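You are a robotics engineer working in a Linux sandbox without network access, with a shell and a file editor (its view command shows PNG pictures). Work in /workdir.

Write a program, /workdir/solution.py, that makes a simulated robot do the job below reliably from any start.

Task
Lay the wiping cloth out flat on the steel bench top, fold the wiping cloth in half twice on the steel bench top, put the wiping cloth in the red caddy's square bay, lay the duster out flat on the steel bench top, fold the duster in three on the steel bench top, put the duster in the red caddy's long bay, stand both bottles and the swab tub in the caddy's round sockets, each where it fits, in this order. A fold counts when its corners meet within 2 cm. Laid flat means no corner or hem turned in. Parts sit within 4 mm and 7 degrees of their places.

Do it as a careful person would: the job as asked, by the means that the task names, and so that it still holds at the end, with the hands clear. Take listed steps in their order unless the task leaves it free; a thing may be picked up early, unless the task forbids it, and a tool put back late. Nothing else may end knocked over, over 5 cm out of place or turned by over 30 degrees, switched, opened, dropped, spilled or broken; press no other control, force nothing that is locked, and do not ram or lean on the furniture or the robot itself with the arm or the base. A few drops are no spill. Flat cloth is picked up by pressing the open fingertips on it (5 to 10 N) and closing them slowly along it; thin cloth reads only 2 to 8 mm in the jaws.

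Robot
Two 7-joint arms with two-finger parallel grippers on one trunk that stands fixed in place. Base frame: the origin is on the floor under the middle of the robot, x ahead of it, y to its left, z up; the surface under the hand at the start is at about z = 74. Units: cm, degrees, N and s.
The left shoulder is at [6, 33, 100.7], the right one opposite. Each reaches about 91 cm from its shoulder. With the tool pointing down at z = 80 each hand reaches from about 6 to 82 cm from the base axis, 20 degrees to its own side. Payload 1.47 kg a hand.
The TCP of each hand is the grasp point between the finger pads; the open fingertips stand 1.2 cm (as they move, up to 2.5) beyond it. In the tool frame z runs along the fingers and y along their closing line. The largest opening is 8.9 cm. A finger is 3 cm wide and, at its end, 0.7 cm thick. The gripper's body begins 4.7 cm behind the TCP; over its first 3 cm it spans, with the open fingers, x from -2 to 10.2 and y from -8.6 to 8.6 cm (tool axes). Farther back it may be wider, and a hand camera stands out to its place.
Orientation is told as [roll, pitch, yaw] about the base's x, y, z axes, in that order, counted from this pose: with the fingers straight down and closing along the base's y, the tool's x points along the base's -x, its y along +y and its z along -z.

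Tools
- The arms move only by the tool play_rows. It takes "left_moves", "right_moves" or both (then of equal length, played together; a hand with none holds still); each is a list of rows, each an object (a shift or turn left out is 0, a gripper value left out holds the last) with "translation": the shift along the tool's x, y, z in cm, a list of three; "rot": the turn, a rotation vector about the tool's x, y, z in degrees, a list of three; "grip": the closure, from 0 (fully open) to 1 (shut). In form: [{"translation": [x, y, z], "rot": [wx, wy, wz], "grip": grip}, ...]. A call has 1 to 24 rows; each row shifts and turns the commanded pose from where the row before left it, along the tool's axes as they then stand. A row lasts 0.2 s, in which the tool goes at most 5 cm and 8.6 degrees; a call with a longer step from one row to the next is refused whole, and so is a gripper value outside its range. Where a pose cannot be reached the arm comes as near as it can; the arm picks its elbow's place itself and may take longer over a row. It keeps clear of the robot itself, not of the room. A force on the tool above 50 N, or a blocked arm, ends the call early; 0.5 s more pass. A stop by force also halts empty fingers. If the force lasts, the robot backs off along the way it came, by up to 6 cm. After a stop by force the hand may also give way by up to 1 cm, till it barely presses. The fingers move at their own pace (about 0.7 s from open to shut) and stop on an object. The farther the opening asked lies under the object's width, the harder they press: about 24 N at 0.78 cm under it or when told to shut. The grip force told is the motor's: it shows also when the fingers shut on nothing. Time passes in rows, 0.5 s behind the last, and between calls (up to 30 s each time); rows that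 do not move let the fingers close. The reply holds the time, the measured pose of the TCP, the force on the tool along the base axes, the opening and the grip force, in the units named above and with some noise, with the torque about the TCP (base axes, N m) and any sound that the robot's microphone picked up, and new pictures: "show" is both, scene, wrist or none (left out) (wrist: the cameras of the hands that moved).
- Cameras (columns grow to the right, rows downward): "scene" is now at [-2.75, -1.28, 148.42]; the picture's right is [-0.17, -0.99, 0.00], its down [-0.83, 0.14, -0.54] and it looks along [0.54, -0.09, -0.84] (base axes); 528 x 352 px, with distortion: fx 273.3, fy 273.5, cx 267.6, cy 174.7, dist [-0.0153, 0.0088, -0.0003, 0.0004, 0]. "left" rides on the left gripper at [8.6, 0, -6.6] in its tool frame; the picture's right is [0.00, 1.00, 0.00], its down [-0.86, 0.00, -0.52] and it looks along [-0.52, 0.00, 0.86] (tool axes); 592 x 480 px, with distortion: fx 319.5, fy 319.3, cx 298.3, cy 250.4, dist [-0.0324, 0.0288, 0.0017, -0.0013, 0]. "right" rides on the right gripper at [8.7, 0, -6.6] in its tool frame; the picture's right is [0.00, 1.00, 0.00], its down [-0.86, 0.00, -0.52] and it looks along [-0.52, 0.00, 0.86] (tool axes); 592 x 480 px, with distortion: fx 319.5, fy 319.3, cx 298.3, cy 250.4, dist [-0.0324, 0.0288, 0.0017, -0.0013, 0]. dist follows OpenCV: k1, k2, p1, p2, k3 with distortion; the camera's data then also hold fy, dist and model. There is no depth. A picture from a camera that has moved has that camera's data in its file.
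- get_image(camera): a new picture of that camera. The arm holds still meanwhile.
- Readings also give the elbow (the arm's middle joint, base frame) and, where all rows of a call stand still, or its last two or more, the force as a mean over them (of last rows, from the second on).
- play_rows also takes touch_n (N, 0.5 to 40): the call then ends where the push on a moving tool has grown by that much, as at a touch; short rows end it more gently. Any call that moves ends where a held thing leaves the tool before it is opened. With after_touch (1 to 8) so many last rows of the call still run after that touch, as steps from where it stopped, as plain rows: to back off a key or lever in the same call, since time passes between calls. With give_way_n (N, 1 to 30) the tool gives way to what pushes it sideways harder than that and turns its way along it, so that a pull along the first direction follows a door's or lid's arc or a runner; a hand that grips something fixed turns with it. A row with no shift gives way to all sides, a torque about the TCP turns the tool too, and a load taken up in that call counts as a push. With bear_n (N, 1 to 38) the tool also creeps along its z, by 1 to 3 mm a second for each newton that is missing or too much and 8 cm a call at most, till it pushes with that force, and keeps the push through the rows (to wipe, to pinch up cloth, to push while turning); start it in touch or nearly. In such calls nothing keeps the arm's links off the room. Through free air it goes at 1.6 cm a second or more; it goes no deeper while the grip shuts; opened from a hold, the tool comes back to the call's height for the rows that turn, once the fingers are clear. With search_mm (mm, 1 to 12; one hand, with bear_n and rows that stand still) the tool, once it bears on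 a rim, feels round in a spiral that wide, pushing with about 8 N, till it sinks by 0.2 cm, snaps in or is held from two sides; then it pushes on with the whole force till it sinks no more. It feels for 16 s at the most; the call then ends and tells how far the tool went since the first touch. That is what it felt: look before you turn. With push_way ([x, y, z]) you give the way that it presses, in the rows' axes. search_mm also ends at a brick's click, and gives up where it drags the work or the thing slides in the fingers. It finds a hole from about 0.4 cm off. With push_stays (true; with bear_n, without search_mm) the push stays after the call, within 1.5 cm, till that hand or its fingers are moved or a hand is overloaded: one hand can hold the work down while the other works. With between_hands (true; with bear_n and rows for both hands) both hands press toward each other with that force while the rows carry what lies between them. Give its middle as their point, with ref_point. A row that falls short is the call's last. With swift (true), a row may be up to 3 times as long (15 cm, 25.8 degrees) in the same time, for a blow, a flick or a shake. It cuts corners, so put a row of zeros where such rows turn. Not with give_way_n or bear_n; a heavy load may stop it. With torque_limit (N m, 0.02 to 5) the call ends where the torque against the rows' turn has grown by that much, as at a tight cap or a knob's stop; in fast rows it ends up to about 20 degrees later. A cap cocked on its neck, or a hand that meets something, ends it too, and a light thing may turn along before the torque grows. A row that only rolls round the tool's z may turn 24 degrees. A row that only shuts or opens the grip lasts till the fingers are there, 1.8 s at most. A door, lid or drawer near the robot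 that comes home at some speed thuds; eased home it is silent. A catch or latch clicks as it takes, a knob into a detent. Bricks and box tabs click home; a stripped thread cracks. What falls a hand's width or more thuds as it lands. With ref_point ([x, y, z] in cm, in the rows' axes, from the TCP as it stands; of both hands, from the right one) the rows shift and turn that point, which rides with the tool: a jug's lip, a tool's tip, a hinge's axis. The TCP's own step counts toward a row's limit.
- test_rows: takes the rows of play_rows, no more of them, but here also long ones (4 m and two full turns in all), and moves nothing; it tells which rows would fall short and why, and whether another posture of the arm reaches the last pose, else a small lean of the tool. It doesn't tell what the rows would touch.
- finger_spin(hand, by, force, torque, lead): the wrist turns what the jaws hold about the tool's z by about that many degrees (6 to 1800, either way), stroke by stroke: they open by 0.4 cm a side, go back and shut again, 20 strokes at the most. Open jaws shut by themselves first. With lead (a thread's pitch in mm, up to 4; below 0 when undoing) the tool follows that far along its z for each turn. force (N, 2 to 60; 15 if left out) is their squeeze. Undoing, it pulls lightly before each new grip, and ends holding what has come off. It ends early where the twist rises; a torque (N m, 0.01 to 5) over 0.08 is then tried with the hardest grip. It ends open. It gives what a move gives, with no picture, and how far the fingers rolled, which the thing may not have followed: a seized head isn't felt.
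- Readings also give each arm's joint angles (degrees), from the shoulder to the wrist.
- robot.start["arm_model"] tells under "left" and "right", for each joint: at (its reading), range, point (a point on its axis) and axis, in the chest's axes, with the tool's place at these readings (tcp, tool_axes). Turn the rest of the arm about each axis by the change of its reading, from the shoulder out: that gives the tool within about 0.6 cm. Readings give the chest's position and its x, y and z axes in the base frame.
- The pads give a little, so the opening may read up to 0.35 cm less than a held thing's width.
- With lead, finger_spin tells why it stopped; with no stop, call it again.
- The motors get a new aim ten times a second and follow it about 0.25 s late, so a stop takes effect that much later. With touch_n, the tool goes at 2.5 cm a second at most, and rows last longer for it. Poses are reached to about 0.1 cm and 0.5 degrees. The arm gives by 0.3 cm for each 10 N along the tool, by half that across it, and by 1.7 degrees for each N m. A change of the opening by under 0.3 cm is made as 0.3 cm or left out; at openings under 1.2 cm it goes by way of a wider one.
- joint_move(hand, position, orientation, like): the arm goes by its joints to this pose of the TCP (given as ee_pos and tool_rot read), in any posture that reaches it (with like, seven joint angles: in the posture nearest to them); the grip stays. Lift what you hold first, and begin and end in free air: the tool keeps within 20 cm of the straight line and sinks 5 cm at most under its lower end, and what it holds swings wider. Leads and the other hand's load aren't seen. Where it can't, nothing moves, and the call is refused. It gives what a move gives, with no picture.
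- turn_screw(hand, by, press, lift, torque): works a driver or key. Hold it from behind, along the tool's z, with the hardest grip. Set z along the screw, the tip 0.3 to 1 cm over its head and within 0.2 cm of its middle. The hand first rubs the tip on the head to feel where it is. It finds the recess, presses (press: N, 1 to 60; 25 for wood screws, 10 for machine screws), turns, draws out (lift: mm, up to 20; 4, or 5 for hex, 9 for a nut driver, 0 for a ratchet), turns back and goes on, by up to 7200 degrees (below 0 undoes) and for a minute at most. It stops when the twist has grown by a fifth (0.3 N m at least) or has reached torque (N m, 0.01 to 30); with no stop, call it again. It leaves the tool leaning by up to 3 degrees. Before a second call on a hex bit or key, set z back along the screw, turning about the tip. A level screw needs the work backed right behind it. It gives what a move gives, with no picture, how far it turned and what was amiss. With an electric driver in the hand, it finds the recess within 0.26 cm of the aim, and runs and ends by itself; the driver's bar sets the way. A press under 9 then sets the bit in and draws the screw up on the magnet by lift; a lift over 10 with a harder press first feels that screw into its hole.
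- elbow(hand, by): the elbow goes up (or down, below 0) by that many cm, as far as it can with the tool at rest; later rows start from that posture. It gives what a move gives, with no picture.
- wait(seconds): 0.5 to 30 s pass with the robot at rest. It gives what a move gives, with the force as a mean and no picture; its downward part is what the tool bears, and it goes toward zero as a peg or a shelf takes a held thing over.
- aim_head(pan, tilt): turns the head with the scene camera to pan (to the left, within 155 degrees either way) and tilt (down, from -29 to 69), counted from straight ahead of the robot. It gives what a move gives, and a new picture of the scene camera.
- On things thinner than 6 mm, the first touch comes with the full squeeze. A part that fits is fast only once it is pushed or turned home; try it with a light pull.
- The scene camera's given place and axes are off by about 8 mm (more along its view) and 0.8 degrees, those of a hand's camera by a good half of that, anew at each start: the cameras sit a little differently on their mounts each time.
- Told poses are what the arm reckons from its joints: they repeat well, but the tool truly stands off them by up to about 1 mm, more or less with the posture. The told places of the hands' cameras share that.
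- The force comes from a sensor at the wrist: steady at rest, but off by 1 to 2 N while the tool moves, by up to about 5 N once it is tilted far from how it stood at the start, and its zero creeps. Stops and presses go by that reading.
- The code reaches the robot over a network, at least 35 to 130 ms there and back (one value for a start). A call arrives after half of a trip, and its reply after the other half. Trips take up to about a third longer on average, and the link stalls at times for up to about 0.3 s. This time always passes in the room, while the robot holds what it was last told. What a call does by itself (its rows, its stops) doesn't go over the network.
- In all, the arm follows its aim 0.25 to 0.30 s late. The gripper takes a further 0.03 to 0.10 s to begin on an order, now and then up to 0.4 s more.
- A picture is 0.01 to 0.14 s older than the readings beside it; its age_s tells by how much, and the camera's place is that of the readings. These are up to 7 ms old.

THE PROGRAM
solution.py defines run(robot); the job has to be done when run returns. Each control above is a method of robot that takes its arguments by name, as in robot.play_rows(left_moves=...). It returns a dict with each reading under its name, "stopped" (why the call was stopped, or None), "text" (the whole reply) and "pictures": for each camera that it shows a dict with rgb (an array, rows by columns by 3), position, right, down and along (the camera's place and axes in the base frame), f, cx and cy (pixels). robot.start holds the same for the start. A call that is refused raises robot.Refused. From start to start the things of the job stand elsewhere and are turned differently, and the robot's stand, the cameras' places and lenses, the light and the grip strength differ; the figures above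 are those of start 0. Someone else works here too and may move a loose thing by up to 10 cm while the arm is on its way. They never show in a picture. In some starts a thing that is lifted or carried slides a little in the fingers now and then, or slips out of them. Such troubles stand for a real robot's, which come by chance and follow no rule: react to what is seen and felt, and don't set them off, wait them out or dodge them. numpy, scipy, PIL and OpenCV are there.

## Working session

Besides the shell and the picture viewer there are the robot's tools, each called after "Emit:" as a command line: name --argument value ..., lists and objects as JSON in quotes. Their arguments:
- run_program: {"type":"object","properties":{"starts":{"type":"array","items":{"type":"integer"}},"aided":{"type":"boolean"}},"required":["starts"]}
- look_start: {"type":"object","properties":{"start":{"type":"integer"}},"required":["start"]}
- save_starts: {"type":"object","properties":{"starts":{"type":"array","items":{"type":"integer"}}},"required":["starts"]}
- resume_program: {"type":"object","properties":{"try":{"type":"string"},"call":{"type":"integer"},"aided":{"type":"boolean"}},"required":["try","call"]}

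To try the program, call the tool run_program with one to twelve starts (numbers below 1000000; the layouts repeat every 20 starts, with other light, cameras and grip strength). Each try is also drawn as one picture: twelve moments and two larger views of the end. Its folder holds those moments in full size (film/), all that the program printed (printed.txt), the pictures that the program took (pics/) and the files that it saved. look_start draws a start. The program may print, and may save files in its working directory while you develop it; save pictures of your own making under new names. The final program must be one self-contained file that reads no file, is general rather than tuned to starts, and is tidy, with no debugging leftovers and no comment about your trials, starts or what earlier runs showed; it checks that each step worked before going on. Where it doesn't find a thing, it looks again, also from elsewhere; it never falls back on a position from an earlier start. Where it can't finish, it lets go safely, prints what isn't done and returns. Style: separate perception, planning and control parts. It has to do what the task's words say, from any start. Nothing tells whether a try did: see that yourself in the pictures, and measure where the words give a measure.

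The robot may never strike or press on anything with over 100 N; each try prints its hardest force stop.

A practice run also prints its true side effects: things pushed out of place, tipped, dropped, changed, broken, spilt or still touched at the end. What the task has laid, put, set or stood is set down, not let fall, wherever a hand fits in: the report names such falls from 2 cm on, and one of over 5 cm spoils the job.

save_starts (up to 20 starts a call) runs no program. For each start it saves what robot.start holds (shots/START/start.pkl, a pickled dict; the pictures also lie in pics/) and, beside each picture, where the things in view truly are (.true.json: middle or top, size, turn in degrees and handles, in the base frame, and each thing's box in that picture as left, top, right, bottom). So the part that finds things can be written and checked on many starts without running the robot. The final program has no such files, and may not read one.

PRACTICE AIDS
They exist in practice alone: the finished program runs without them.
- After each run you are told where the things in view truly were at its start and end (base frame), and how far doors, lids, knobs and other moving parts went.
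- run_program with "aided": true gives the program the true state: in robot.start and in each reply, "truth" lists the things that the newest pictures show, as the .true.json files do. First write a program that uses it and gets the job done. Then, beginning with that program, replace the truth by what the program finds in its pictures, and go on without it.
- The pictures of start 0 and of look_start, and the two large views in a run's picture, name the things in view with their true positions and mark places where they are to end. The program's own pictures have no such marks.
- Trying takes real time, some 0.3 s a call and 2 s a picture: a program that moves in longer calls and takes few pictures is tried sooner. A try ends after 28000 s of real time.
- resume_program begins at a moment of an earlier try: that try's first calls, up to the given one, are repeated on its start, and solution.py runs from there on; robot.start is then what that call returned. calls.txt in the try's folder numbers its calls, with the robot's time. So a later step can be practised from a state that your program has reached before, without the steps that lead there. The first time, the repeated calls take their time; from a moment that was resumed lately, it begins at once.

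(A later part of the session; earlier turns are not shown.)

```bash
cd /workdir && wc -l src/*.py && cat src/j_cloth.py
```

```text
    64 src/a_head.py
   122 src/b_view.py
   153 src/c_caddy.py
   189 src/d_cloth.py
   166 src/e_round.py
   146 src/f_plan.py
   365 src/g_clothplan.py
   122 src/g_roundplan.py
   287 src/h_arms.py
   105 src/i_place.py
   418 src/j_cloth.py
   142 src/k_round.py
    36 src/l_job.py
  2315 total


class ClothWork:
    """Flattens, folds and stows one cloth."""

    def __init__(self, arms, place, cloth):
        self.arms, self.place, self.cloth = arms, place, cloth
        self.whereabouts = self.doubted = None
        self.released, self.misses, self.peeled = [], 0, False

    def put_away(self):
        """Lay the cloth flat, fold it and put it in its bay; begin anew where a fold doesn't hold."""
        for _ in range(5):
            with contextlib.suppress(Setback):
                return self.stow(self.fold(*self.lay_flat()))
        raise Trouble(f"the {self.cloth.name} doesn't stay folded")

    def fold(self, patch, quad):
        raise NotImplementedError

    def take_edge(self, grips, out):
        raise NotImplementedError

    def see(self, height=50.0):
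        """The whole cloth, seen from above."""
        arms, place = self.arms, self.place
        for attempt in range(6):
            if self.whereabouts is None:
                patch = find_patch(arms.look("scene"), self.cloth.colour, place.bench, 1.0)
                self.whereabouts = (place.centre, place.caddy.middle)[attempt % 2] if patch is None else patch.middle
            hand, other = HANDS if self.whereabouts[1] > place.centre[1] - 20 else HANDS[::-1]
            yaw = (270, 180, 180, 120)[2 * (hand == "right") + attempt // 2 % 2]
            arms.travel({hand: view_pose(hand, self.whereabouts, yaw, height), other: place.rest(other)})
            patch = find_patch(arms.look(hand), self.cloth.colour, place.bench, 0.2 if hand == "left" else 0.9)
            self.whereabouts = None if patch is None else patch.box()[0]
            if patch is not None and patch.whole:
                return patch
            height = min(height + 5, 55)
        raise Trouble(f"the {self.cloth.name} is not in view")

    def see_from_right(self, patch):
        """The cloth as the right hand sees it from the other side, where a raised corner can't pass for a flat one."""
        arms = self.arms
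        arms.travel({"left": self.place.rest("left"), "right": view_pose("right", patch.middle, 90, 50.0)})
        other = find_patch(arms.look("right"), self.cloth.colour, self.place.bench)
        return other if other is not None and other.whole else patch

    def approach(self, grips, patch):
        """Bring the hands over their grips. Tells whether the cloth still lies as it was seen."""
        waiting = {hand: self.place.rest(hand) for hand in HANDS if hand not in grips}
        self.arms.travel({**waiting, **{hand: pose.raised_to(TABLE + 9) for hand, pose in grips.items()}})
        hand = next(iter(grips))
        seen_twice = self.doubted is not None and apart(self.doubted, patch.middle) < 0.8
        unmoved = seen_twice or lies_as_seen(patch, self.arms.look(hand), self.cloth.colour, grips[hand].xy)
        self.doubted = None if unmoved else patch.middle
        return unmoved

    def carry(self, waypoints, **options):
        """Move with the cloth. Where that fails or a hand loses it, lay it down and give the step up."""
        hands = list(waypoints[0])
        stopped = "the cloth slipped" if not self.arms.hold_cloth(hands) else self.arms.follow(waypoints, **options)
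        if stopped or not self.arms.hold_cloth(hands):
            self.put_down(hands)
            raise Setback(f"the {self.cloth.name} had to be put down: {stopped or 'it slipped'}")

    def put_down(self, hands):
        """Lay whatever these hands still hold on the free bench top."""
        arms, centre = self.arms, self.place.centre
        holding = [hand for hand in hands if arms.hold_cloth([hand])]
        self.whereabouts, self.released = None, []
        if len(holding) == 1 and arms.pose(holding[0]).tip[2] > TABLE + 6:
            hand = holding[0]
            other = HANDS[hand == "left"]
            arms.follow([{other: self.place.rest(other).but(yaw=arms.pose(other).yaw)}])
            way, yaw = toward(180), arms.pose(hand).yaw
            path = drawing_path(centre + 11 * way, way, self.cloth.side, 2.0)
            arms.follow([{hand: Pose(point, yaw)} for point in [at(arms.pose(hand).xy, path[0][2])] + path], step=3)
        elif holding:
            arms.follow([carried(arms.poses(holding), at(centre, arms.pose(holding[0]).tip[2])),
                         carried(arms.poses(holding), at(centre + [8, 0], TABLE + 1.0))] if len(holding) == 2 else
                        [{holding[0]: arms.pose(holding[0]).moved(up=-0.1)}], step=3)
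        if holding:
            arms.let_go(holding, 5.0)

    def move_aside(self):
        """Slide the cloth off the free part of the bench top."""
        bench, centre = self.place.bench, self.place.centre
        for _ in range(5):
            patch = self.see(42.0)
            if np.hypot(*(patch.outline - centre).T).min() > 26:
                return
            with contextlib.suppress(Setback):
                self.slide_to(patch, np.array([bench.near + 36, bench.left - 14]))
        if np.hypot(*(self.see(42.0).outline - centre).T).min() < 21:
            raise Trouble(f"the {self.cloth.name} can't be moved out of the way")

    def slide_to(self, patch, spot):
        """Push the cloth to a spot by the part of it that goes first."""
        shift = spot - patch.middle
        shift *= min(1.0, 28 / apart(shift, 0))
        inner = patch.inner_places(2.5)
        lead = inner[np.argmax((inner - patch.middle) @ unit(shift) - 0.5 * np.abs((inner - patch.middle) @ across(unit(shift))))]
        self.whereabouts = patch.middle + shift * self.push(patch, lead, shift, 4.0)

    def push(self, patch, spot, shift, force):
        """Press on a spot of the cloth and push it along as far as a hand reaches. Returns the share that was done."""
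        for share, hand in itertools.product((1.0, 0.7, 0.45, 0.25), HANDS):
            grips = easiest_grips({hand: [pose for pose in pinch_poses(hand, spot, shift, 1.5)
                                          if in_reach(hand, pose.moved(share * shift, up=3))]})
            if grips:
                if not self.approach(grips, patch):
                    return 0.0
                self.arms.slide(hand, grips[hand], share * shift, force)
                return share
        raise Setback(f"the {self.cloth.name} is out of reach")

    def lay_flat(self):
        """Spread and smooth the cloth until it lies flat. Returns its patch and quad.

        What smoothing doesn't mend is tucked under; the cloth is then turned over, which brings that to the top."""
        cloth, flips, flipped, stale, widest = self.cloth, 0, False, 0, 0.0
        for attempt in range(20):
            patch, tucked = self.see(), False
            if self.place.caddy.gap(patch.outline).min() < 0.5:
                self.fetch(patch)
                continue
            if lies_open(patch, cloth, flipped):
                patch, off = self.smooth_out(patch, curled=flips > 0)
                tucked = off > 1.05 + 0.3 * (flips > 0) + 0.1 * flips + 0.02 * attempt
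                if not tucked and apart(patch.middle, self.place.centre) < 12:
                    return patch, fit_quad(patch)
            stale = 0 if patch.area > 1.08 * widest else stale + 1
            widest, flipped = max(widest, patch.area), False
            doubled = 0.38 < patch.area / cloth.side ** 2 < 0.56 and not self.peeled and peeling_stroke(patch)
            self.peeled = bool(doubled)
            if doubled:
                self.push(patch, *doubled, 2.5)
            elif stale > 3 and patch.area < 0.6 * cloth.side ** 2:
                self.shake_loose(patch, attempt)
                stale, widest = 0, 0.0
            else:
                with contextlib.suppress(Setback):
                    flipped = self.open_further(patch, flip=tucked) and tucked
                    flips += flipped
        raise Trouble(f"the {cloth.name} doesn't lie flat")

    def smooth_out(self, patch, curled):
        """Stroke the corners of the open cloth for as long as that helps. Returns its patch and how uneven it stays."""
        cloth, done, last = self.cloth, [], math.inf
        for rounds in itertools.count():
            judged, tolerance, off = patch, 0.62 + 0.08 * rounds, unevenness(patch, cloth)
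            if off < tolerance:
                judged = max(patch, self.see_from_right(patch), key=lambda seen: unevenness(seen, cloth))
                off = unevenness(judged, cloth)
            gaining = rounds < 2 + curled or (rounds < 6 and off < max(last - 0.25, 1.3))
            plan = gaining and tolerance <= off < 10 and plan_smoothing(judged, cloth, done, curled)
            if not plan:
                return patch, off
            strokes, poses = plan
            if self.approach(poses, judged):
                self.arms.smooth(poses, strokes)
                done += strokes.values()
            patch, last = self.see(), off

    def open_further(self, patch, flip):
        """Spread the cloth by its best pair of tips, or else bring it where it has some. Tells whether it was spread."""
        centre, pairs = self.place.centre, ranked_pairs(patch, fit_quad(patch), self.cloth, self.released)
        astray = apart(patch.middle, centre) > 10
        for worth, a, b in pairs:
            if worth < (0.7 if astray else 0.0) * pairs[0][0] or astray and patch.area < 0.28 * self.cloth.side ** 2:
                break
            plan = plan_spread(patch, self.cloth, a, b, centre, TIP_NIPS[self.misses % len(TIP_NIPS)], flip)
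            if plan:
                return self.approach(plan.grips, patch) and self.spread(plan)
        if astray:
            self.slide_to(patch, centre)
        else:
            self.shake_loose(patch, 0)
        return False

    def spread(self, plan):
        """Pinch two tips, let the cloth hang between them and draw it out over the bench. Tells whether that was done."""
        arms, centre, side = self.arms, self.place.centre, self.cloth.side
        if not arms.pinch(plan.grips, plan.nip.force, slack=0.8,
                          shifts={hand: inward * plan.nip.shift for hand, inward in plan.inward.items()}):
            arms.unpinch_tips(plan.outward(arms.poses()))
            self.misses += 1
            return False
        self.misses, self.whereabouts = 0, centre
        held, line = arms.poses(), toward(self.cloth.heading + 90)
        swing = wrap(heading(line) - heading(held["left"].xy - held["right"].xy))
        span = np.clip(apart(held["left"].xy, held["right"].xy) - 0.8, 10.5, side - 3)
        yaws = {hand: pose.yaw + swing for hand, pose in held.items()}
        self.carry([{hand: pose.moved(up=14) for hand, pose in held.items()},
                    carried(held, at(centre, TABLE + 19), swing / 2),
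                    side_by_side(at(centre, TABLE + 20), line, span, yaws)], step=2.6)
        span = arms.tauten(side - 4.2)
        for share in (1.0, 0.6, 0.3, 0.0):
            yaws = {hand: pose.yaw + swing + share * (plan.turns[hand] - swing) for hand, pose in held.items()}
            if hands_room(side_by_side(at(centre, TABLE), line, span, yaws)) > 1.5:
                break
        self.draw_out(lambda middle: side_by_side(middle, line, span, yaws), plan.way, side - 1.5)
        if plan.flip:
            arms.sweep_free(HANDS, 4.5 * plan.way)
        else:
            arms.unpinch_tips(plan.outward(arms.poses()))
        return True

    def draw_out(self, hands_at, way, hang):
        """Lay the hanging cloth down. Its foot meets the bench slowly and at a low angle, so that it trails."""
        centre = self.place.centre
        for drag in (8.0, 6.0, 4.0, 2.0, 0.0):
            path = [hands_at(point) for point in drawing_path(centre + way * (hang / 2 - 1.5), way, hang, drag)]
            if all(apart(pose.xy, SHOULDERS[hand][:2]) < 83 for hand, pose in path[0].items()):
                break
        self.carry([hands_at(at(centre, TABLE + hang + 1.5)), *path[:1] * 5], step=2.4)
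        self.carry(path[1:2], step=0.8)
        self.carry(path[2:], step=2.0)
        self.released, self.whereabouts = [pose.xy for pose in self.arms.poses().values()], centre

    def shake_loose(self, patch, choice):
        """Lift the top layer alone near a tip, so that folds fall out, and lay the cloth down again."""
        tips = find_tips(patch)
        for tip in tips[choice % max(len(tips), 1):] + tips:
            grips = easiest_grips({"left": pinch_poses("left", tip.place + 4.0 * tip.inward, tip.inward, 4.0)})
            if grips:
                if self.approach(grips, patch):
                    if self.arms.pinch(grips, 7.0, TABLE + 0.5):
                        self.arms.rise(["left"], 28.0)
                    self.put_down(["left"])
                return
        self.slide_to(patch, self.place.centre + [1, 0])

    def fetch(self, patch):
        """Take the cloth out of or off the caddy and lay it on the free bench top."""
        arms, caddy = self.arms, self.place.caddy
        grips = easiest_grips({"right": pinch_poses("right", spot_between_walls(patch, caddy), toward(caddy.turn), 4.5)})
        if grips is None:
            raise Trouble(f"the {self.cloth.name} is out of reach")
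        arms.travel({"left": self.place.rest("left"), "right": grips["right"].raised_to(RIM + 4)})
        if arms.pinch(grips, 9.0, arms.feel_down("right", TABLE + 0.3)) and arms.opening("right") < 2.5:
            arms.rise(["right"], self.cloth.side + 3)
            self.put_down(["right"])
        else:
            arms.let_go(["right"], 5.0)

    def take_by_line(self, patch, quad, share, way, nips, take):
        """Take hold of a ridge along a fold line with both hands.

        Returns the line's middle, the way across it, the cloth's length that way and the width of the pinch."""
        for nip in nips:
            first, second, way, length = fold_line(quad, share, way)
            grips = line_grips(first, second, nip)
            if grips is None:
                raise Setback(f"the fold line of the {self.cloth.name} is out of reach")
            if self.approach(grips, patch) and take(grips, nip):
                return (first + second) / 2, way, length, nip.gap
            patch = self.see()
            quad = fit_quad(patch)
            if quad is None:
                break
        raise Setback(f"the {self.cloth.name} can't be taken along its fold line")

    def pinch_ridge(self, grips, nip):
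        """Pinch a single layer with both hands, or else smooth it out again. Tells whether they hold it."""
        arms, thickest = self.arms, 0.8 if nip is RIDGE_NIPS[0] else 2.0
        if arms.pinch(grips, nip.force, TABLE + 0.25) and max(map(arms.opening, HANDS)) < thickest:
            return True
        arms.unpinch(HANDS, nip.gap + 1.0, nip.force)
        return False

    def iron(self, strokes):
        """Press a fresh fold and stroke its flap flat."""
        poses = stroke_poses(strokes)
        if poses:
            self.arms.travel({hand: pose.raised_to(TABLE + 9) for hand, pose in poses.items()})
            self.arms.smooth(poses, strokes, tilt=2.6)

    def see_folded(self, length, width):
        """The cloth and its quad, if it lies folded to this size."""
        patch = self.see(44.0)
        quad = fit_quad(patch)
        if fold_error(quad, length, width) > self.cloth.tolerance:
            raise Setback(f"the corners of the {self.cloth.name} don't meet")
        return patch, quad

    def stow(self, patch):
        """Put the folded cloth in its bay."""
        place, bay = self.place, self.cloth.bay
        for _ in range(5):
            if place.caddy_has_moved():
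                place.look_at_caddy()
            if place.caddy.gap(patch.outline).min() > 0.5:
                with contextlib.suppress(Setback):
                    self.lay_in_bay(patch)
            elif place.caddy.beyond(bay, patch.outline).max() < 2.5:
                self.nudge_into_bay(patch)
            else:
                break
            patch = self.see_folded(*self.cloth.folded)[0]
            if self.is_in_bay(patch):
                return
        raise Setback(f"the {self.cloth.name} doesn't lie in the {bay.name}")

    def is_in_bay(self, patch):
        return self.place.caddy.beyond(self.cloth.bay, patch.outline).max() < 0.4

    def lay_in_bay(self, patch):
        """Take the folded cloth by its near edge, let it hang and lay it into its bay."""
        arms, place = self.arms, self.place
        grips, out, hang = plan_stow(fit_quad(patch), self.cloth, place.caddy)
        if not self.approach(grips, patch):
            return
        if not self.take_edge(grips, out):
            return arms.let_go(list(grips), 3.0)
        held, way = arms.poses(grips), toward(place.caddy.turn + 180)
        middle, swing = np.mean([pose.xy for pose in held.values()], axis=0), wrap(heading(way) - heading(out))
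        path = path_into_bay(place.caddy, self.cloth, hang)
        self.carry([carried(held, at(middle - 0.3 * hang * out, TABLE + 0.6 * hang)),
                    carried(held, at(middle - 0.7 * hang * out, path[0][2]))], step=1.5)
        self.carry([carried(held, path[0], swing)], step=2.0, turn=4)
        self.whereabouts = place.caddy.place(self.cloth.bay.middle)
        if place.caddy_has_moved():
            path, self.whereabouts = drawing_path(place.centre + way * hang / 2, way, hang, 4.0, TABLE + 0.3), place.centre
        self.carry([carried(held, point, swing) for point in path[:1] * 4 + path[1:]], step=1.2)
        arms.let_go(list(grips), 3.0)

    def nudge_into_bay(self, patch):
        """Push a cloth that rests on a wall of its bay toward the bay's middle."""
        caddy, middle = self.place.caddy, patch.box()[0]
        shift = caddy.place(self.cloth.bay.middle) - middle
        grips = easiest_grips({"right": pinch_poses("right", middle + unit(shift), toward(caddy.turn), 1.5)})
        if grips and self.approach(grips, patch):
            self.arms.slide("right", grips["right"], shift, top=CADDY_FLOOR + 1.0)


class WipingClothWork(ClothWork):

    def fold(self, patch, quad):
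        side, first, second = self.cloth.side, toward(self.cloth.heading - 90), toward(self.cloth.heading + 167)
        self.halve(first, 0.0, *self.take_by_line(patch, quad, 0.492, first, RIDGE_NIPS, self.pinch_ridge))
        patch, quad = self.see_folded(side, side / 2)
        self.halve(second, 0.3, *self.take_by_line(patch, quad, 0.5, second, TENT_NIPS, self.squeeze_ridge))
        return self.see_folded(*self.cloth.folded)[0]

    def take_edge(self, grips, out):
        nip = self.cloth.lip
        return self.arms.pinch(grips, nip.force, TABLE + 0.7, dict.fromkeys(grips, -nip.shift * out))

    def squeeze_ridge(self, grips, nip):
        """Take both layers of the halved cloth. Tells whether the hands hold them.

        The right hand pinches them where the fold joins them and lifts them into a tent, whose ridge the left hand takes."""
        arms = self.arms
        arms.pinch({"right": grips["right"]}, nip.force, TABLE + 0.5)
        if not 0.27 < arms.opening("right") < 0.8:
            arms.unpinch(["right"], nip.gap + 1.0, nip.force)
            return False
        right = arms.pose("right").raised_to(TABLE + TENT_HEIGHT)
        left = astride_ridge(grips, right, TENT_SLOPE, 2.0)
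        arms.move({"left": left.moved(2.5 * unit(left.xy - right.xy), up=6.5).but(gap=5.5)})
        self.carry([{"right": right}], step=0.8)
        for depth in (2.0, 3.0):
            arms.move({"left": astride_ridge(grips, right, TENT_SLOPE, depth).but(gap=5.5)}, step=2.0)
            if arms.squeeze("left") > 0.32:
                break
        self.carry([{"left": astride_ridge(grips, right, 0.0, depth), "right": right}], step=1.0)
        return True

    def halve(self, way, thicker, middle, now, length, gap):
        """Lift the cloth by its middle line, so that the halves hang together, and lay them down toward `way`."""
        swing = wrap(heading(way) - heading(now))
        swing, way = (swing, way) if abs(swing) > 8 else (0.0, now)
        held, hang = self.arms.poses(), (length - gap) / 2
        level = {hand: pose.raised_to(TABLE) for hand, pose in held.items()}
        start = self.place.centre - way * (hang / 2 + 6.5 - gap / 4)
        path = [(held, 0, hang + 2.8)] * 6 + [(held, 0.5, hang + 1.4), (held, 6.0, hang - 1.2),
                                              (level, hang + 4.5, 1.5 + thicker), (level, hang + 6.5, 0.8 + thicker)]
        self.carry([carried(held, at(middle, TABLE + hang + 2.8))], step=1.6)
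        self.carry([carried(held, at(start, TABLE + hang + 2.8), swing)], step=1.5, turn=3)
        self.carry([carried(hands, at(start + way * along, TABLE + z), swing) for hands, along, z in path], step=1.0)
        self.arms.let_go(HANDS, 3.5)
        self.whereabouts = self.place.centre


class DusterWork(ClothWork):

    def fold(self, patch, quad):
        """Fold the near third over and the far third over that, like a letter."""
        side, ahead = self.cloth.side, toward(self.cloth.heading)
        self.fold_flap(patch, quad, -ahead, 2 / 3, 0.7)
        self.fold_flap(*self.see_folded(side, side * 2 / 3), ahead, 1.0, 0.3)
        return self.see_folded(*self.cloth.folded)[0]

    def fold_flap(self, patch, quad, out, share, short):
        """Take the hem that faces `out` and lay it down a little short of a share of the cloth's length."""
        arms = self.arms
        for nip in HEM_NIPS * 2:
            first, second, out, length = fold_line(quad, 1.0, out)
            grips = hem_grips(first, second, out, nip)
            if grips is None:
                self.slide_to(patch, patch.middle - 6.0 * out)
            elif self.approach(grips, patch):
                if arms.lift_hem(grips, out, nip) and min(map(arms.opening, HANDS)) > 0.13:
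                    pinned = nip.inset + nip.gap / 2
                    self.carry(flap_path(arms.poses(), -out, (share * length - short) / 2 - pinned), step=1.1, turn=5)
                    self.whereabouts = quad.middle - out * share * length / 4
                    arms.sweep_free(HANDS, -3.0 * out)
                    return self.iron(flap_strokes(*fold_line(quad, 1 - share / 2, out)[:2], -out))
                arms.let_go(HANDS, 3.0)
            patch = self.see()
            quad = fit_quad(patch)
            if quad is None:
                break
        raise Setback(f"the hem of the {self.cloth.name} can't be taken")

    def take_edge(self, grips, out):
        return self.arms.lift_hem(grips, out, self.cloth.lip, TABLE + 0.5) and self.arms.opening("right") > 0.225
```

```bash
cd /workdir && cat src/a_head.py src/g_clothplan.py src/l_job.py
```

```text
"""Flatten, fold and stow two cloths, then stand two bottles and a tub in the caddy.

Perception turns pictures into outlines and places, planning picks grips and paths,
control moves the arms, and the job strings them together. Units: cm, degrees, N, s.
"""
import contextlib
import functools
import itertools
import math
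import re
from dataclasses import dataclass, field, replace

import cv2
import numpy as np
from scipy.ndimage import map_coordinates
from scipy.optimize import least_squares, minimize
from scipy.spatial.transform import Rotation

HANDS = ("left", "right")
TABLE = 74.0
RIM = TABLE + 3.0
CADDY_FLOOR = TABLE + 0.4
CADDY_FOOT = TABLE + 0.75


class Trouble(Exception):
    """A step did not work."""


class Setback(Trouble):
    """A step went wrong in a way that doing it again makes good; the hands are empty."""


class OutOfTime(Exception):
    """The job has to be given up."""


def unit(v):
    return np.asarray(v, float) / max(np.linalg.norm(v), 1e-9)


def apart(a, b):
    return float(np.linalg.norm(np.asarray(a, float) - b))


def at(xy, z):
    return np.array([xy[0], xy[1], z], float)


def heading(v):
    return math.degrees(math.atan2(v[1], v[0]))


def toward(angle):
    return np.array([math.cos(math.radians(angle)), math.sin(math.radians(angle))])


def across(v):
    return np.array([-v[1], v[0]], float)


def wrap(angle, about=0.0, period=360.0):
    return (angle - about + period / 2) % period - period / 2 + about



@dataclass(frozen=True)
class Nip:
    """A way to pinch cloth: how far inside of its outline, how wide, how hard, how far the hand goes inward
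    as it shuts, and by how much it leans so that the outer finger is the lower one."""
    inset: float
    gap: float
    force: float
    shift: float = 0.0
    tilt: float = 0.0


@dataclass(frozen=True)
class Cloth:
    """A square cloth, the heading at which the hands reach its folds best, its size when folded and by how much
    its outline may then be off, and the nip that takes the folded cloth by an edge."""
    name: str
    colour: str
    side: float
    heading: float
    folded: tuple
    tolerance: float
    lip: Nip
    bay: Bay


WIPING_CLOTH = Cloth("wiping cloth", "blue", 29.7, 20.0, (14.85, 14.85), 2.2, Nip(1.0, 4.0, 8.0, 2.0, 6.0), SQUARE_BAY)
DUSTER = Cloth("duster", "yellow", 26.9, -12.0, (26.9, 9.0), 2.8, Nip(0.6, 3.4, 7.0, tilt=6.0), LONG_BAY)
HEM_TURN = ((2.9, None), (2.5, None), (2.25, None), (2.1, -1), (1.95, 6), (1.8, 13), (1.5, 18), (1.1, 16), (0.7, 10),
            (0.3, 4), (0, 0))
HEM_NIPS = (Nip(0.75, 3.4, 7.0, tilt=2.5), Nip(0.9, 3.6, 7.0, tilt=2.5), Nip(0.6, 3.4, 9.0, tilt=3.0))
TIP_NIPS = (Nip(1.4, 4.0, 8.0, 0.7), Nip(1.8, 5.0, 10.0, 0.7), Nip(2.2, 5.6, 13.0, 0.7))
RIDGE_NIPS = (Nip(2.5, 4.5, 8.0), Nip(3.2, 4.5, 10.0), Nip(2.8, 5.2, 12.0))
TENT_NIPS = (Nip(2.2, 4.5, 12.0), Nip(2.0, 4.6, 16.0), Nip(2.4, 4.8, 20.0))
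TENT_HEIGHT, TENT_SLOPE = 7.5, 21.0
CRIMP_MARGIN = 0.9


def work_centre(bench, caddy):
    """A free place on the bench top where the hands reach all corners of a cloth."""
    y = max(caddy.corners()[:, 1].max() + 25, 3.0)
    near_corner = np.array([0.0, y]) + 19.6 * toward(WIPING_CLOTH.heading + 135) - SHOULDERS["left"][:2]
    clear_of_shoulder = math.sqrt(max((NEAREST + 0.5) ** 2 - near_corner[1] ** 2, 0)) - near_corner[0]
    return np.array([max(bench.near + 22, 44.0, clear_of_shoulder), y])


def unevenness(patch, cloth):
    """By how many cm a cloth is off lying flat; large where it isn't open."""
    quad = fit_quad(patch)
    if quad is None or patch.area < 0.6 * cloth.side ** 2:
        return 10.0
    lacking = cloth.side - hem_lengths(patch, quad).min()
    return max(quad.dents.max(), 0.7 * (cloth.side - quad.sides.min()), quad.waviness, 0.4 * quad.skew,
               min(2 * (lacking - 1.15), 0.7 * lacking))


def lies_open(patch, cloth, flipped):
    """Whether a cloth is open enough for smoothing. After a flip its faults lie on top, so they may be greater."""
    return unevenness(patch, cloth) < (9 if flipped else 6) and (flipped or patch.area > 0.74 * cloth.side ** 2)


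def fold_error(quad, length, width):
    """By how many cm a folded cloth is off a rectangle of the size that it should have."""
    if quad is None:
        return 10.0
    sides = np.roll(quad.sides, int(quad.sides[0] + quad.sides[2] < quad.sides[1] + quad.sides[3]))
    over = sides - [length, width, length, width]
    return max(1.2 * over.max(), -0.8 * over.min(), 0.8 * quad.dents.max(), 1.2 * quad.waviness, 0.7 * quad.skew)


def pinch_poses(hand, spot, direction, gap):
    """The poses in reach that pinch at a spot along a direction with both fingertips level."""
    yaw = closing_yaw(hand, spot, direction)
    poses = [Pose(at(spot, TABLE), yaw + half, lean * toward(yaw), gap)
             for half in (0, -180, 180) for lean in (0, 6, -6, 12, -12, 20, -20)]
    return [pose for pose in poses if wrist_strain(hand, pose) < 163 and in_reach(hand, pose.moved(up=9))]


def easiest_grips(choices, later=lambda hand, pose: pose):
    """One pose a hand from its choices, or None. `later` tells how the hand will stand at the end."""
    def effort(hand, pose):
        strain = wrist_strain(hand, later(hand, pose))
        most = max(strain, wrist_strain(hand, pose))
        return most + 8 * apart(pose.lean, 0) + 150 * (most > 155) + 1e4 * (strain > 164)

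    options = [dict(zip(choices, poses)) for poses in itertools.product(*choices.values())]
    for effort_sum, k in sorted((sum(effort(*item) for item in poses.items()), k) for k, poses in enumerate(options)):
        if effort_sum < 1e4 and (len(choices) == 1 or hands_room(options[k]) > 1.6):
            return options[k]
    return None


def by_side(first, second, place=lambda thing: thing):
    """Two things, each for the hand on its side."""
    return dict(zip(HANDS, sorted((first, second), key=lambda thing: -place(thing)[1])))


@dataclass
class Spread:
    """Two grips with the ways from them into the cloth, the hands' turns in the air and the way they then draw.

    With `flip` the cloth comes to lie on its other face, so that what was tucked under shows on top."""
    nip: Nip
    inward: dict
    grips: dict
    turns: dict
    way: np.ndarray
    flip: bool

    def outward(self, poses):
        """The ways in which the pinched tips point when the hands stand like this."""
        return {hand: toward(heading(-self.inward[hand]) + pose.yaw - self.grips[hand].yaw) for hand, pose in poses.items()}


def rim_between(patch, a, b):
    steps = abs(a.index - b.index)
    return min(steps, len(patch.outline) - steps) * OUTLINE_STEP


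def spread_choices(patch, quad, cloth):
    """Pairs of tips with how much they promise to open the cloth."""
    if quad is not None and patch.area > 0.72 * cloth.side ** 2:
        tips = quad_tips(patch, quad)
        return [(a.quality * b.quality * math.exp(-abs(cloth.side - side) / 3), a, b)
                for a, b, side in zip(tips, tips[1:] + tips[:1], quad.sides)]
    choices = []
    for a, b in itertools.combinations(find_tips(patch), 2):
        span = apart(a.place, b.place) / cloth.side
        hem = abs(rim_between(patch, a, b) / cloth.side - 1) < 0.25
        fit = 0.5 if span > 1.04 else (1.0 if hem else 0.7) * min(1.0, 0.35 + span)
        choices.append(((0.1 + a.quality) * (0.1 + b.quality) * fit, a, b))
    return choices


def ranked_pairs(patch, quad, cloth, released):
    """Pairs of tips, best first. Taking the cloth again where it was just released gains little."""
    def worth(promise, a, b):
        again = sum(any(apart(tip.place, place) < 6 for place in released) for tip in (a, b))
        squarely = abs(unit(a.place - b.place) @ toward(cloth.heading + 90))
        return promise * (0.75 + 0.25 * squarely) * (1.0, 0.9, 0.15)[again]

    return sorted(((worth(*choice), *choice[1:]) for choice in spread_choices(patch, quad, cloth)),
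                  key=lambda choice: -choice[0])


def plan_spread(patch, cloth, a, b, centre, nip, flip):
    """How to spread a cloth by these two tips, or None where the hands can't take both."""
    tips = by_side(a, b, lambda tip: tip.place)
    spots = {hand: tip.place + nip.inset * tip.inward for hand, tip in tips.items()}
    line = unit(spots["left"] - spots["right"])
    if apart(*spots.values()) < 11.5 or line[1] < 0.2:
        return None
    ahead = toward(cloth.heading) * np.sign((patch.middle - a.place) @ across(line) + 1e-6)
    swing = cloth.heading + 90 - heading(line)
    out = {"left": toward(cloth.heading + 90), "right": toward(cloth.heading - 90)}
    turns = {hand: swing + wrap(heading(out[hand] * (-0.4 if flip else 1) + ahead) - heading(-tip.inward) - swing)
             for hand, tip in tips.items()}
    grips = easiest_grips({hand: pinch_poses(hand, spots[hand], tip.inward, nip.gap) for hand, tip in tips.items()},
                          lambda hand, pose: Pose(at(centre + 12 * out[hand], TABLE), pose.yaw + turns[hand]))
    inward = {hand: tip.inward for hand, tip in tips.items()}
    return Spread(nip, inward, grips, turns, -ahead if flip else ahead, flip) if grips else None


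@dataclass
class Stroke:
    """Where a smoothing stroke for a corner begins, which way it goes and how far the hand opens for it.

    A stroke that crimps halts on the corner's tip and bends the cloth behind it against its curl."""
    corner: np.ndarray
    start: np.ndarray
    way: np.ndarray
    gap: float
    need: float
    crimps: bool = False


def times_at(corner, strokes):
    return sum(apart(corner, stroke.corner) < 6 for stroke in strokes)


def corner_strokes(patch, quad, cloth, done, curled):
    """A stroke for each corner: out along the diagonal, or across a hem that is turned in there."""
    short = np.maximum(cloth.side - quad.sides, 0)
    along = [unit(quad.corners[(k + 1) % 4] - quad.corners[k]) for k in range(4)]

    def turned_in(k):
        band = [quad.corners[k] + s * along[k] + depth * across(along[k])
                for s in np.arange(2, quad.sides[k] - 2) for depth in np.arange(0.9, 5.0, 0.2)]
        return (short[k - 1] + short[(k + 1) % 4]) * (0.03 + patch.roughness(band))

    hem = max(range(4), key=turned_in)
    widths = {hem: (short[hem - 1], along[hem]), (hem + 1) % 4: (short[(hem + 1) % 4], -along[hem])}
    strokes = []
    for k, (corner, dent) in enumerate(zip(quad.corners, quad.dents)):
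        width, inward = widths.get(k, (0.0, None))
        if width > 1.7:
            way = unit(-across(along[hem]) - 0.25 * inward)
            strokes.append(Stroke(corner, corner + 2.0 * inward - np.clip(width + 2.7, 6, 9) * way, way, 8.6, width ** 2))
        else:
            way, inset = unit(corner - quad.middle), float(np.clip(2 * dent + 2.2, 6.0, 9.0))
            need = dent ** 2 + 0.25 * min(max(short[k], short[k - 1]), 1.7) ** 2
            crimps = curled and 1.05 < dent < 2.2 and times_at(corner, done) == 1
            strokes.append(Stroke(corner, corner - inset * way, way, min(inset + 1.0, 8.6), need, crimps))
    return strokes


def plan_smoothing(patch, cloth, done, curled):
    """Strokes and poses for the two neighbouring corners that need it most, or None.

    Corners that have been stroked before count for less. Where they are known to be `curled` up, they are then crimped."""
    def need(stroke):
        return stroke.need / (1 + times_at(stroke.corner, done)) ** 2

    strokes = corner_strokes(patch, fit_quad(patch), cloth, done, curled)
    for pair in sorted(zip(strokes, strokes[1:] + strokes[:1]), key=lambda pair: -sum(map(need, pair))):
        pair = by_side(*pair, lambda stroke: stroke.start)
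        poses = stroke_poses(pair)
        if poses:
            return pair, poses
    return None


def drawing_path(end, way, hang, drag, floor=TABLE):
    """Points along which cloth that hangs `hang` below the fingertips is laid down and drawn `drag` further."""
    start = end - way * (hang + drag)
    return [at(start, floor + hang + 1.5), at(start + way * (drag + 1.5), floor + hang - 2.5),
            at(end - way * 2.0, floor + 1.6), at(end, floor + 0.8)]


def edge_poses(hand, spot, out, nip):
    """The poses that straddle an edge of a cloth at a spot, with the outer finger the lower one."""
    return [pose.but(lean=pose.lean - nip.tilt * out) for pose in pinch_poses(hand, spot - nip.inset * out, out, nip.gap)]


def hem_turning(pressed, out, nip):
    """Poses in which the inner fingertip stays put while the outer one closes in and rises, turning a hem up."""
    def inner_tip(pose, gap):
        inward = pose.axes[:, 1] * -np.sign(pose.axes[:2, 1] @ out)
        return pose.tip - fingers_short(gap) * pose.axes[:, 2] + inward * gap / 2

    tilts = [-nip.tilt * (nip.gap + 0.7) / (gap + 0.7) if tilt is None else tilt for gap, tilt in HEM_TURN]
    poses = [pressed.but(gap=gap, lean=pressed.lean + (nip.tilt + tilt) * out) for (gap, _), tilt in zip(HEM_TURN, tilts)]
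    return [pose.but(tip=pose.tip + inner_tip(pressed, nip.gap) - inner_tip(pose, max(pose.gap, 0.3))) for pose in poses]


def fold_line(quad, share, way):
    """The line across a quad at a share of its sides that run nearest to `way`.

    Returns its two ends, the way that those sides truly run, and their length."""
    options = []
    for k in range(4):
        a, b, c, d = np.roll(quad.corners, k, 0)
        options.append((a + share * (d - a), b + share * (c - b), unit(d - a + c - b), (apart(a, d) + apart(b, c)) / 2))
    return max(options, key=lambda option: option[2] @ way)


def hem_grips(first, second, out, nip):
    """Two grips that straddle a hem at its ends, or None."""
    line = unit(second - first)
    spots = by_side(first + 2.2 * line, second - 2.2 * line)
    return easiest_grips({hand: edge_poses(hand, spot, out, nip) for hand, spot in spots.items()})


def flap_path(held, way, radius):
    """Poses that carry a hem over in an arc. The hands lean at the end, so that the hem isn't bent there."""
    hinge = np.mean([pose.xy for pose in held.values()], axis=0) + radius * way
    path = []
    for angle in (150, 125, 105, 90, 75, 60, 45, 30, 15, 0):
        along, up = radius * toward(angle)
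        along = along if angle < 90 else 0.85 * along
        poses = carried(held, at(hinge + along * way, TABLE + up + np.interp(angle, [0, 90], [1.3, 0.6])))
        path.append({hand: pose.but(lean=pose.lean - np.interp(angle, [15, 105], [30, 0]) * way) for hand, pose in poses.items()})
    return path


def flap_strokes(first, second, way):
    """Strokes from both ends of a fold over its flap, which lies toward `way`."""
    line = unit(second - first)
    strokes = [Stroke(end + 9.0 * way, end + 3.0 * inward + 2.2 * way, unit(way - 0.25 * inward), 8.6, 0.0)
               for end, inward in ((first, line), (second, -line))]
    return by_side(*strokes, lambda stroke: stroke.start)


def stroke_poses(strokes):
    return easiest_grips({hand: pinch_poses(hand, stroke.start, stroke.way, 1.0) for hand, stroke in strokes.items()})


def line_grips(first, second, nip):
    """Two grips on a fold line that close across it, or None."""
    line = unit(second - first)
    spots = by_side(first + nip.inset * line, second - nip.inset * line)
    return easiest_grips({hand: pinch_poses(hand, spot, across(line), nip.gap) for hand, spot in spots.items()})


def astride_ridge(grips, right, slope, depth):
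    """The left hand astride of a ridge that slopes down from where the right hand holds it."""
    line, angle = unit(grips["left"].xy - grips["right"].xy), math.radians(slope)
    reach = apart(grips["left"].xy, grips["right"].xy) - 0.4
    along, down = reach * math.cos(angle) - depth * math.sin(angle), reach * math.sin(angle) + depth * math.cos(angle)
    return Pose(right.moved(along * line, up=1.2 - down).tip, grips["left"].yaw, grips["left"].lean - slope * line)


def carried(held, middle, swing=0.0):
    """Hands moved as one, so that the point between their tips is at `middle`, and turned about it."""
    centre = np.mean([pose.tip for pose in held.values()], axis=0)
    turn = Rotation.from_euler("z", swing, degrees=True).as_matrix()
    return {hand: Pose(middle + turn @ (pose.tip - centre), pose.yaw + swing, turn[:2, :2] @ pose.lean)
            for hand, pose in held.items()}


def plan_stow(quad, cloth, caddy):
    """Grips on an edge of a folded cloth, the way out over that edge and the length that hangs from them.

    A square is taken by its near edge, with both hands if they can. A strip is taken by its right end."""
    nip, target, way = cloth.lip, caddy.place(cloth.bay.middle), toward(caddy.turn + 180)
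    square = cloth.folded[0] == cloth.folded[1]
    first, second, out, length = fold_line(quad, 1.0, toward(cloth.heading + (180 if square else -90)))
    line, edge = unit(second - first), (first + second) / 2
    holds = [by_side(first + 2.3 * line, second - 2.3 * line)] * square + [{"right": edge}]
    hang, swing = length - nip.inset - nip.gap / 2, wrap(heading(way) - heading(out))

    def there(hand, pose, along=0.0, up=0.0):
        side = (pose.xy - edge) @ across(out)
        return Pose(at(target + along * way + side * across(way), TABLE + up), pose.yaw + swing,
                    apart(pose.lean, 0) * toward(heading(pose.lean) + swing))

    def reaching(hand, poses, slack):
        highest = [there(hand, pose, -length / 2, hang + 4) for pose in poses]
        lacking = [apart(within_reach(hand, pose).lean, pose.lean) for pose in highest]
        return [pose for pose, lean in zip(poses, lacking) if lean <= min(lacking) + slack]

    for spots, slack in itertools.product(holds, (3, 7, 13, 50)):
        grips = easiest_grips({hand: reaching(hand, edge_poses(hand, spot, out, nip), slack) for hand, spot in spots.items()}, there)
        if grips:
            return grips, out, hang
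    raise Setback(f"the folded {cloth.name} is out of reach")


def path_into_bay(caddy, cloth, hang):
    """Points along which a hanging cloth is let down behind the far wall of its bay and then drawn in over it."""
    middle, way = caddy.place(cloth.bay.middle), toward(caddy.turn + 180)
    behind, dip = (2.8, 1.6) if cloth.bay is LONG_BAY else (1.4, 0.3)
    start = at(middle - way * (cloth.bay.half[0] + behind), RIM + hang - dip)
    run = at(middle + way * (hang - cloth.folded[0] / 2 + 0.3), CADDY_FLOOR + 1.0) - start
    return [start + [0, 0, dip + 3.0]] + [start + run * [along, along, down] for along, down in
                                          ((0, 0), (0.24, 0.07), (0.5, 0.3), (0.76, 0.68), (0.92, 0.96), (1, 1))]


def peeling_stroke(patch):
    """For a cloth that lies folded corner to corner: a place on the upper corner and a shift that bares the lower one."""
    size, corners = cv2.minEnclosingTriangle(patch.outline.astype(np.float32)[:, None])
    apex, a, b = max((np.roll(corners[:, 0], k, 0) for k in range(3)), key=lambda three: apart(three[1], three[2]))
    if patch.area < 0.8 * size:
        return None
    inward = unit((a + b) / 2 - apex)
    tip = patch.outline[np.argmin(patch.outline @ inward)]
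    return tip + 3.0 * inward, 9.0 * inward


def spot_between_walls(patch, caddy):
    """A place on a cloth that lies in or on the caddy, with none of its walls under it."""
    places = patch.inner_places(2.0)[::7]
    room = np.max([caddy.gap(places)] + [-caddy.beyond(bay, places).max(1) for bay in (SQUARE_BAY, LONG_BAY)], axis=0)
    return places[np.argmax(np.minimum(room, 4.5) + 0.1 * patch.grid.read(patch.inside, places))]


def attempt(arms, action, times=3):
    """Do a step; after a trouble, empty the hands and go at it again."""
    for left in reversed(range(times)):
        try:
            return action()
        except Trouble:
            if not left:
                raise
            arms.empty_hands()


def run(robot):
    arms = Arms(robot)
    place = Workplace(arms)
    containers = ContainerWork(arms, place)
    wiping_cloth, duster = WipingClothWork(arms, place, WIPING_CLOTH), DusterWork(arms, place, DUSTER)
    steps = [("find the bench and the caddy", place.survey),
             ("stand the bottles and the tub out of the way", containers.clear_the_way),
             ("slide the duster out of the way", duster.move_aside),
             ("flatten, fold and stow the wiping cloth", wiping_cloth.put_away),
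             ("flatten, fold and stow the duster", duster.put_away)]
    steps += [(f"stand the {container.name} in its socket", functools.partial(containers.seat, container))
              for container in CONTAINERS]
    try:
        while steps:
            attempt(arms, steps[0][1])
            del steps[0]
    except (Trouble, OutOfTime) as trouble:
        print(f"Stopped: {trouble}. Not done: {'; '.join(name for name, _ in steps)}.")
    arms.deadline = math.inf
    with contextlib.suppress(Trouble):
        arms.empty_hands()
        if place.centre is not None:
            arms.travel({hand: place.rest(hand) for hand in HANDS})
```

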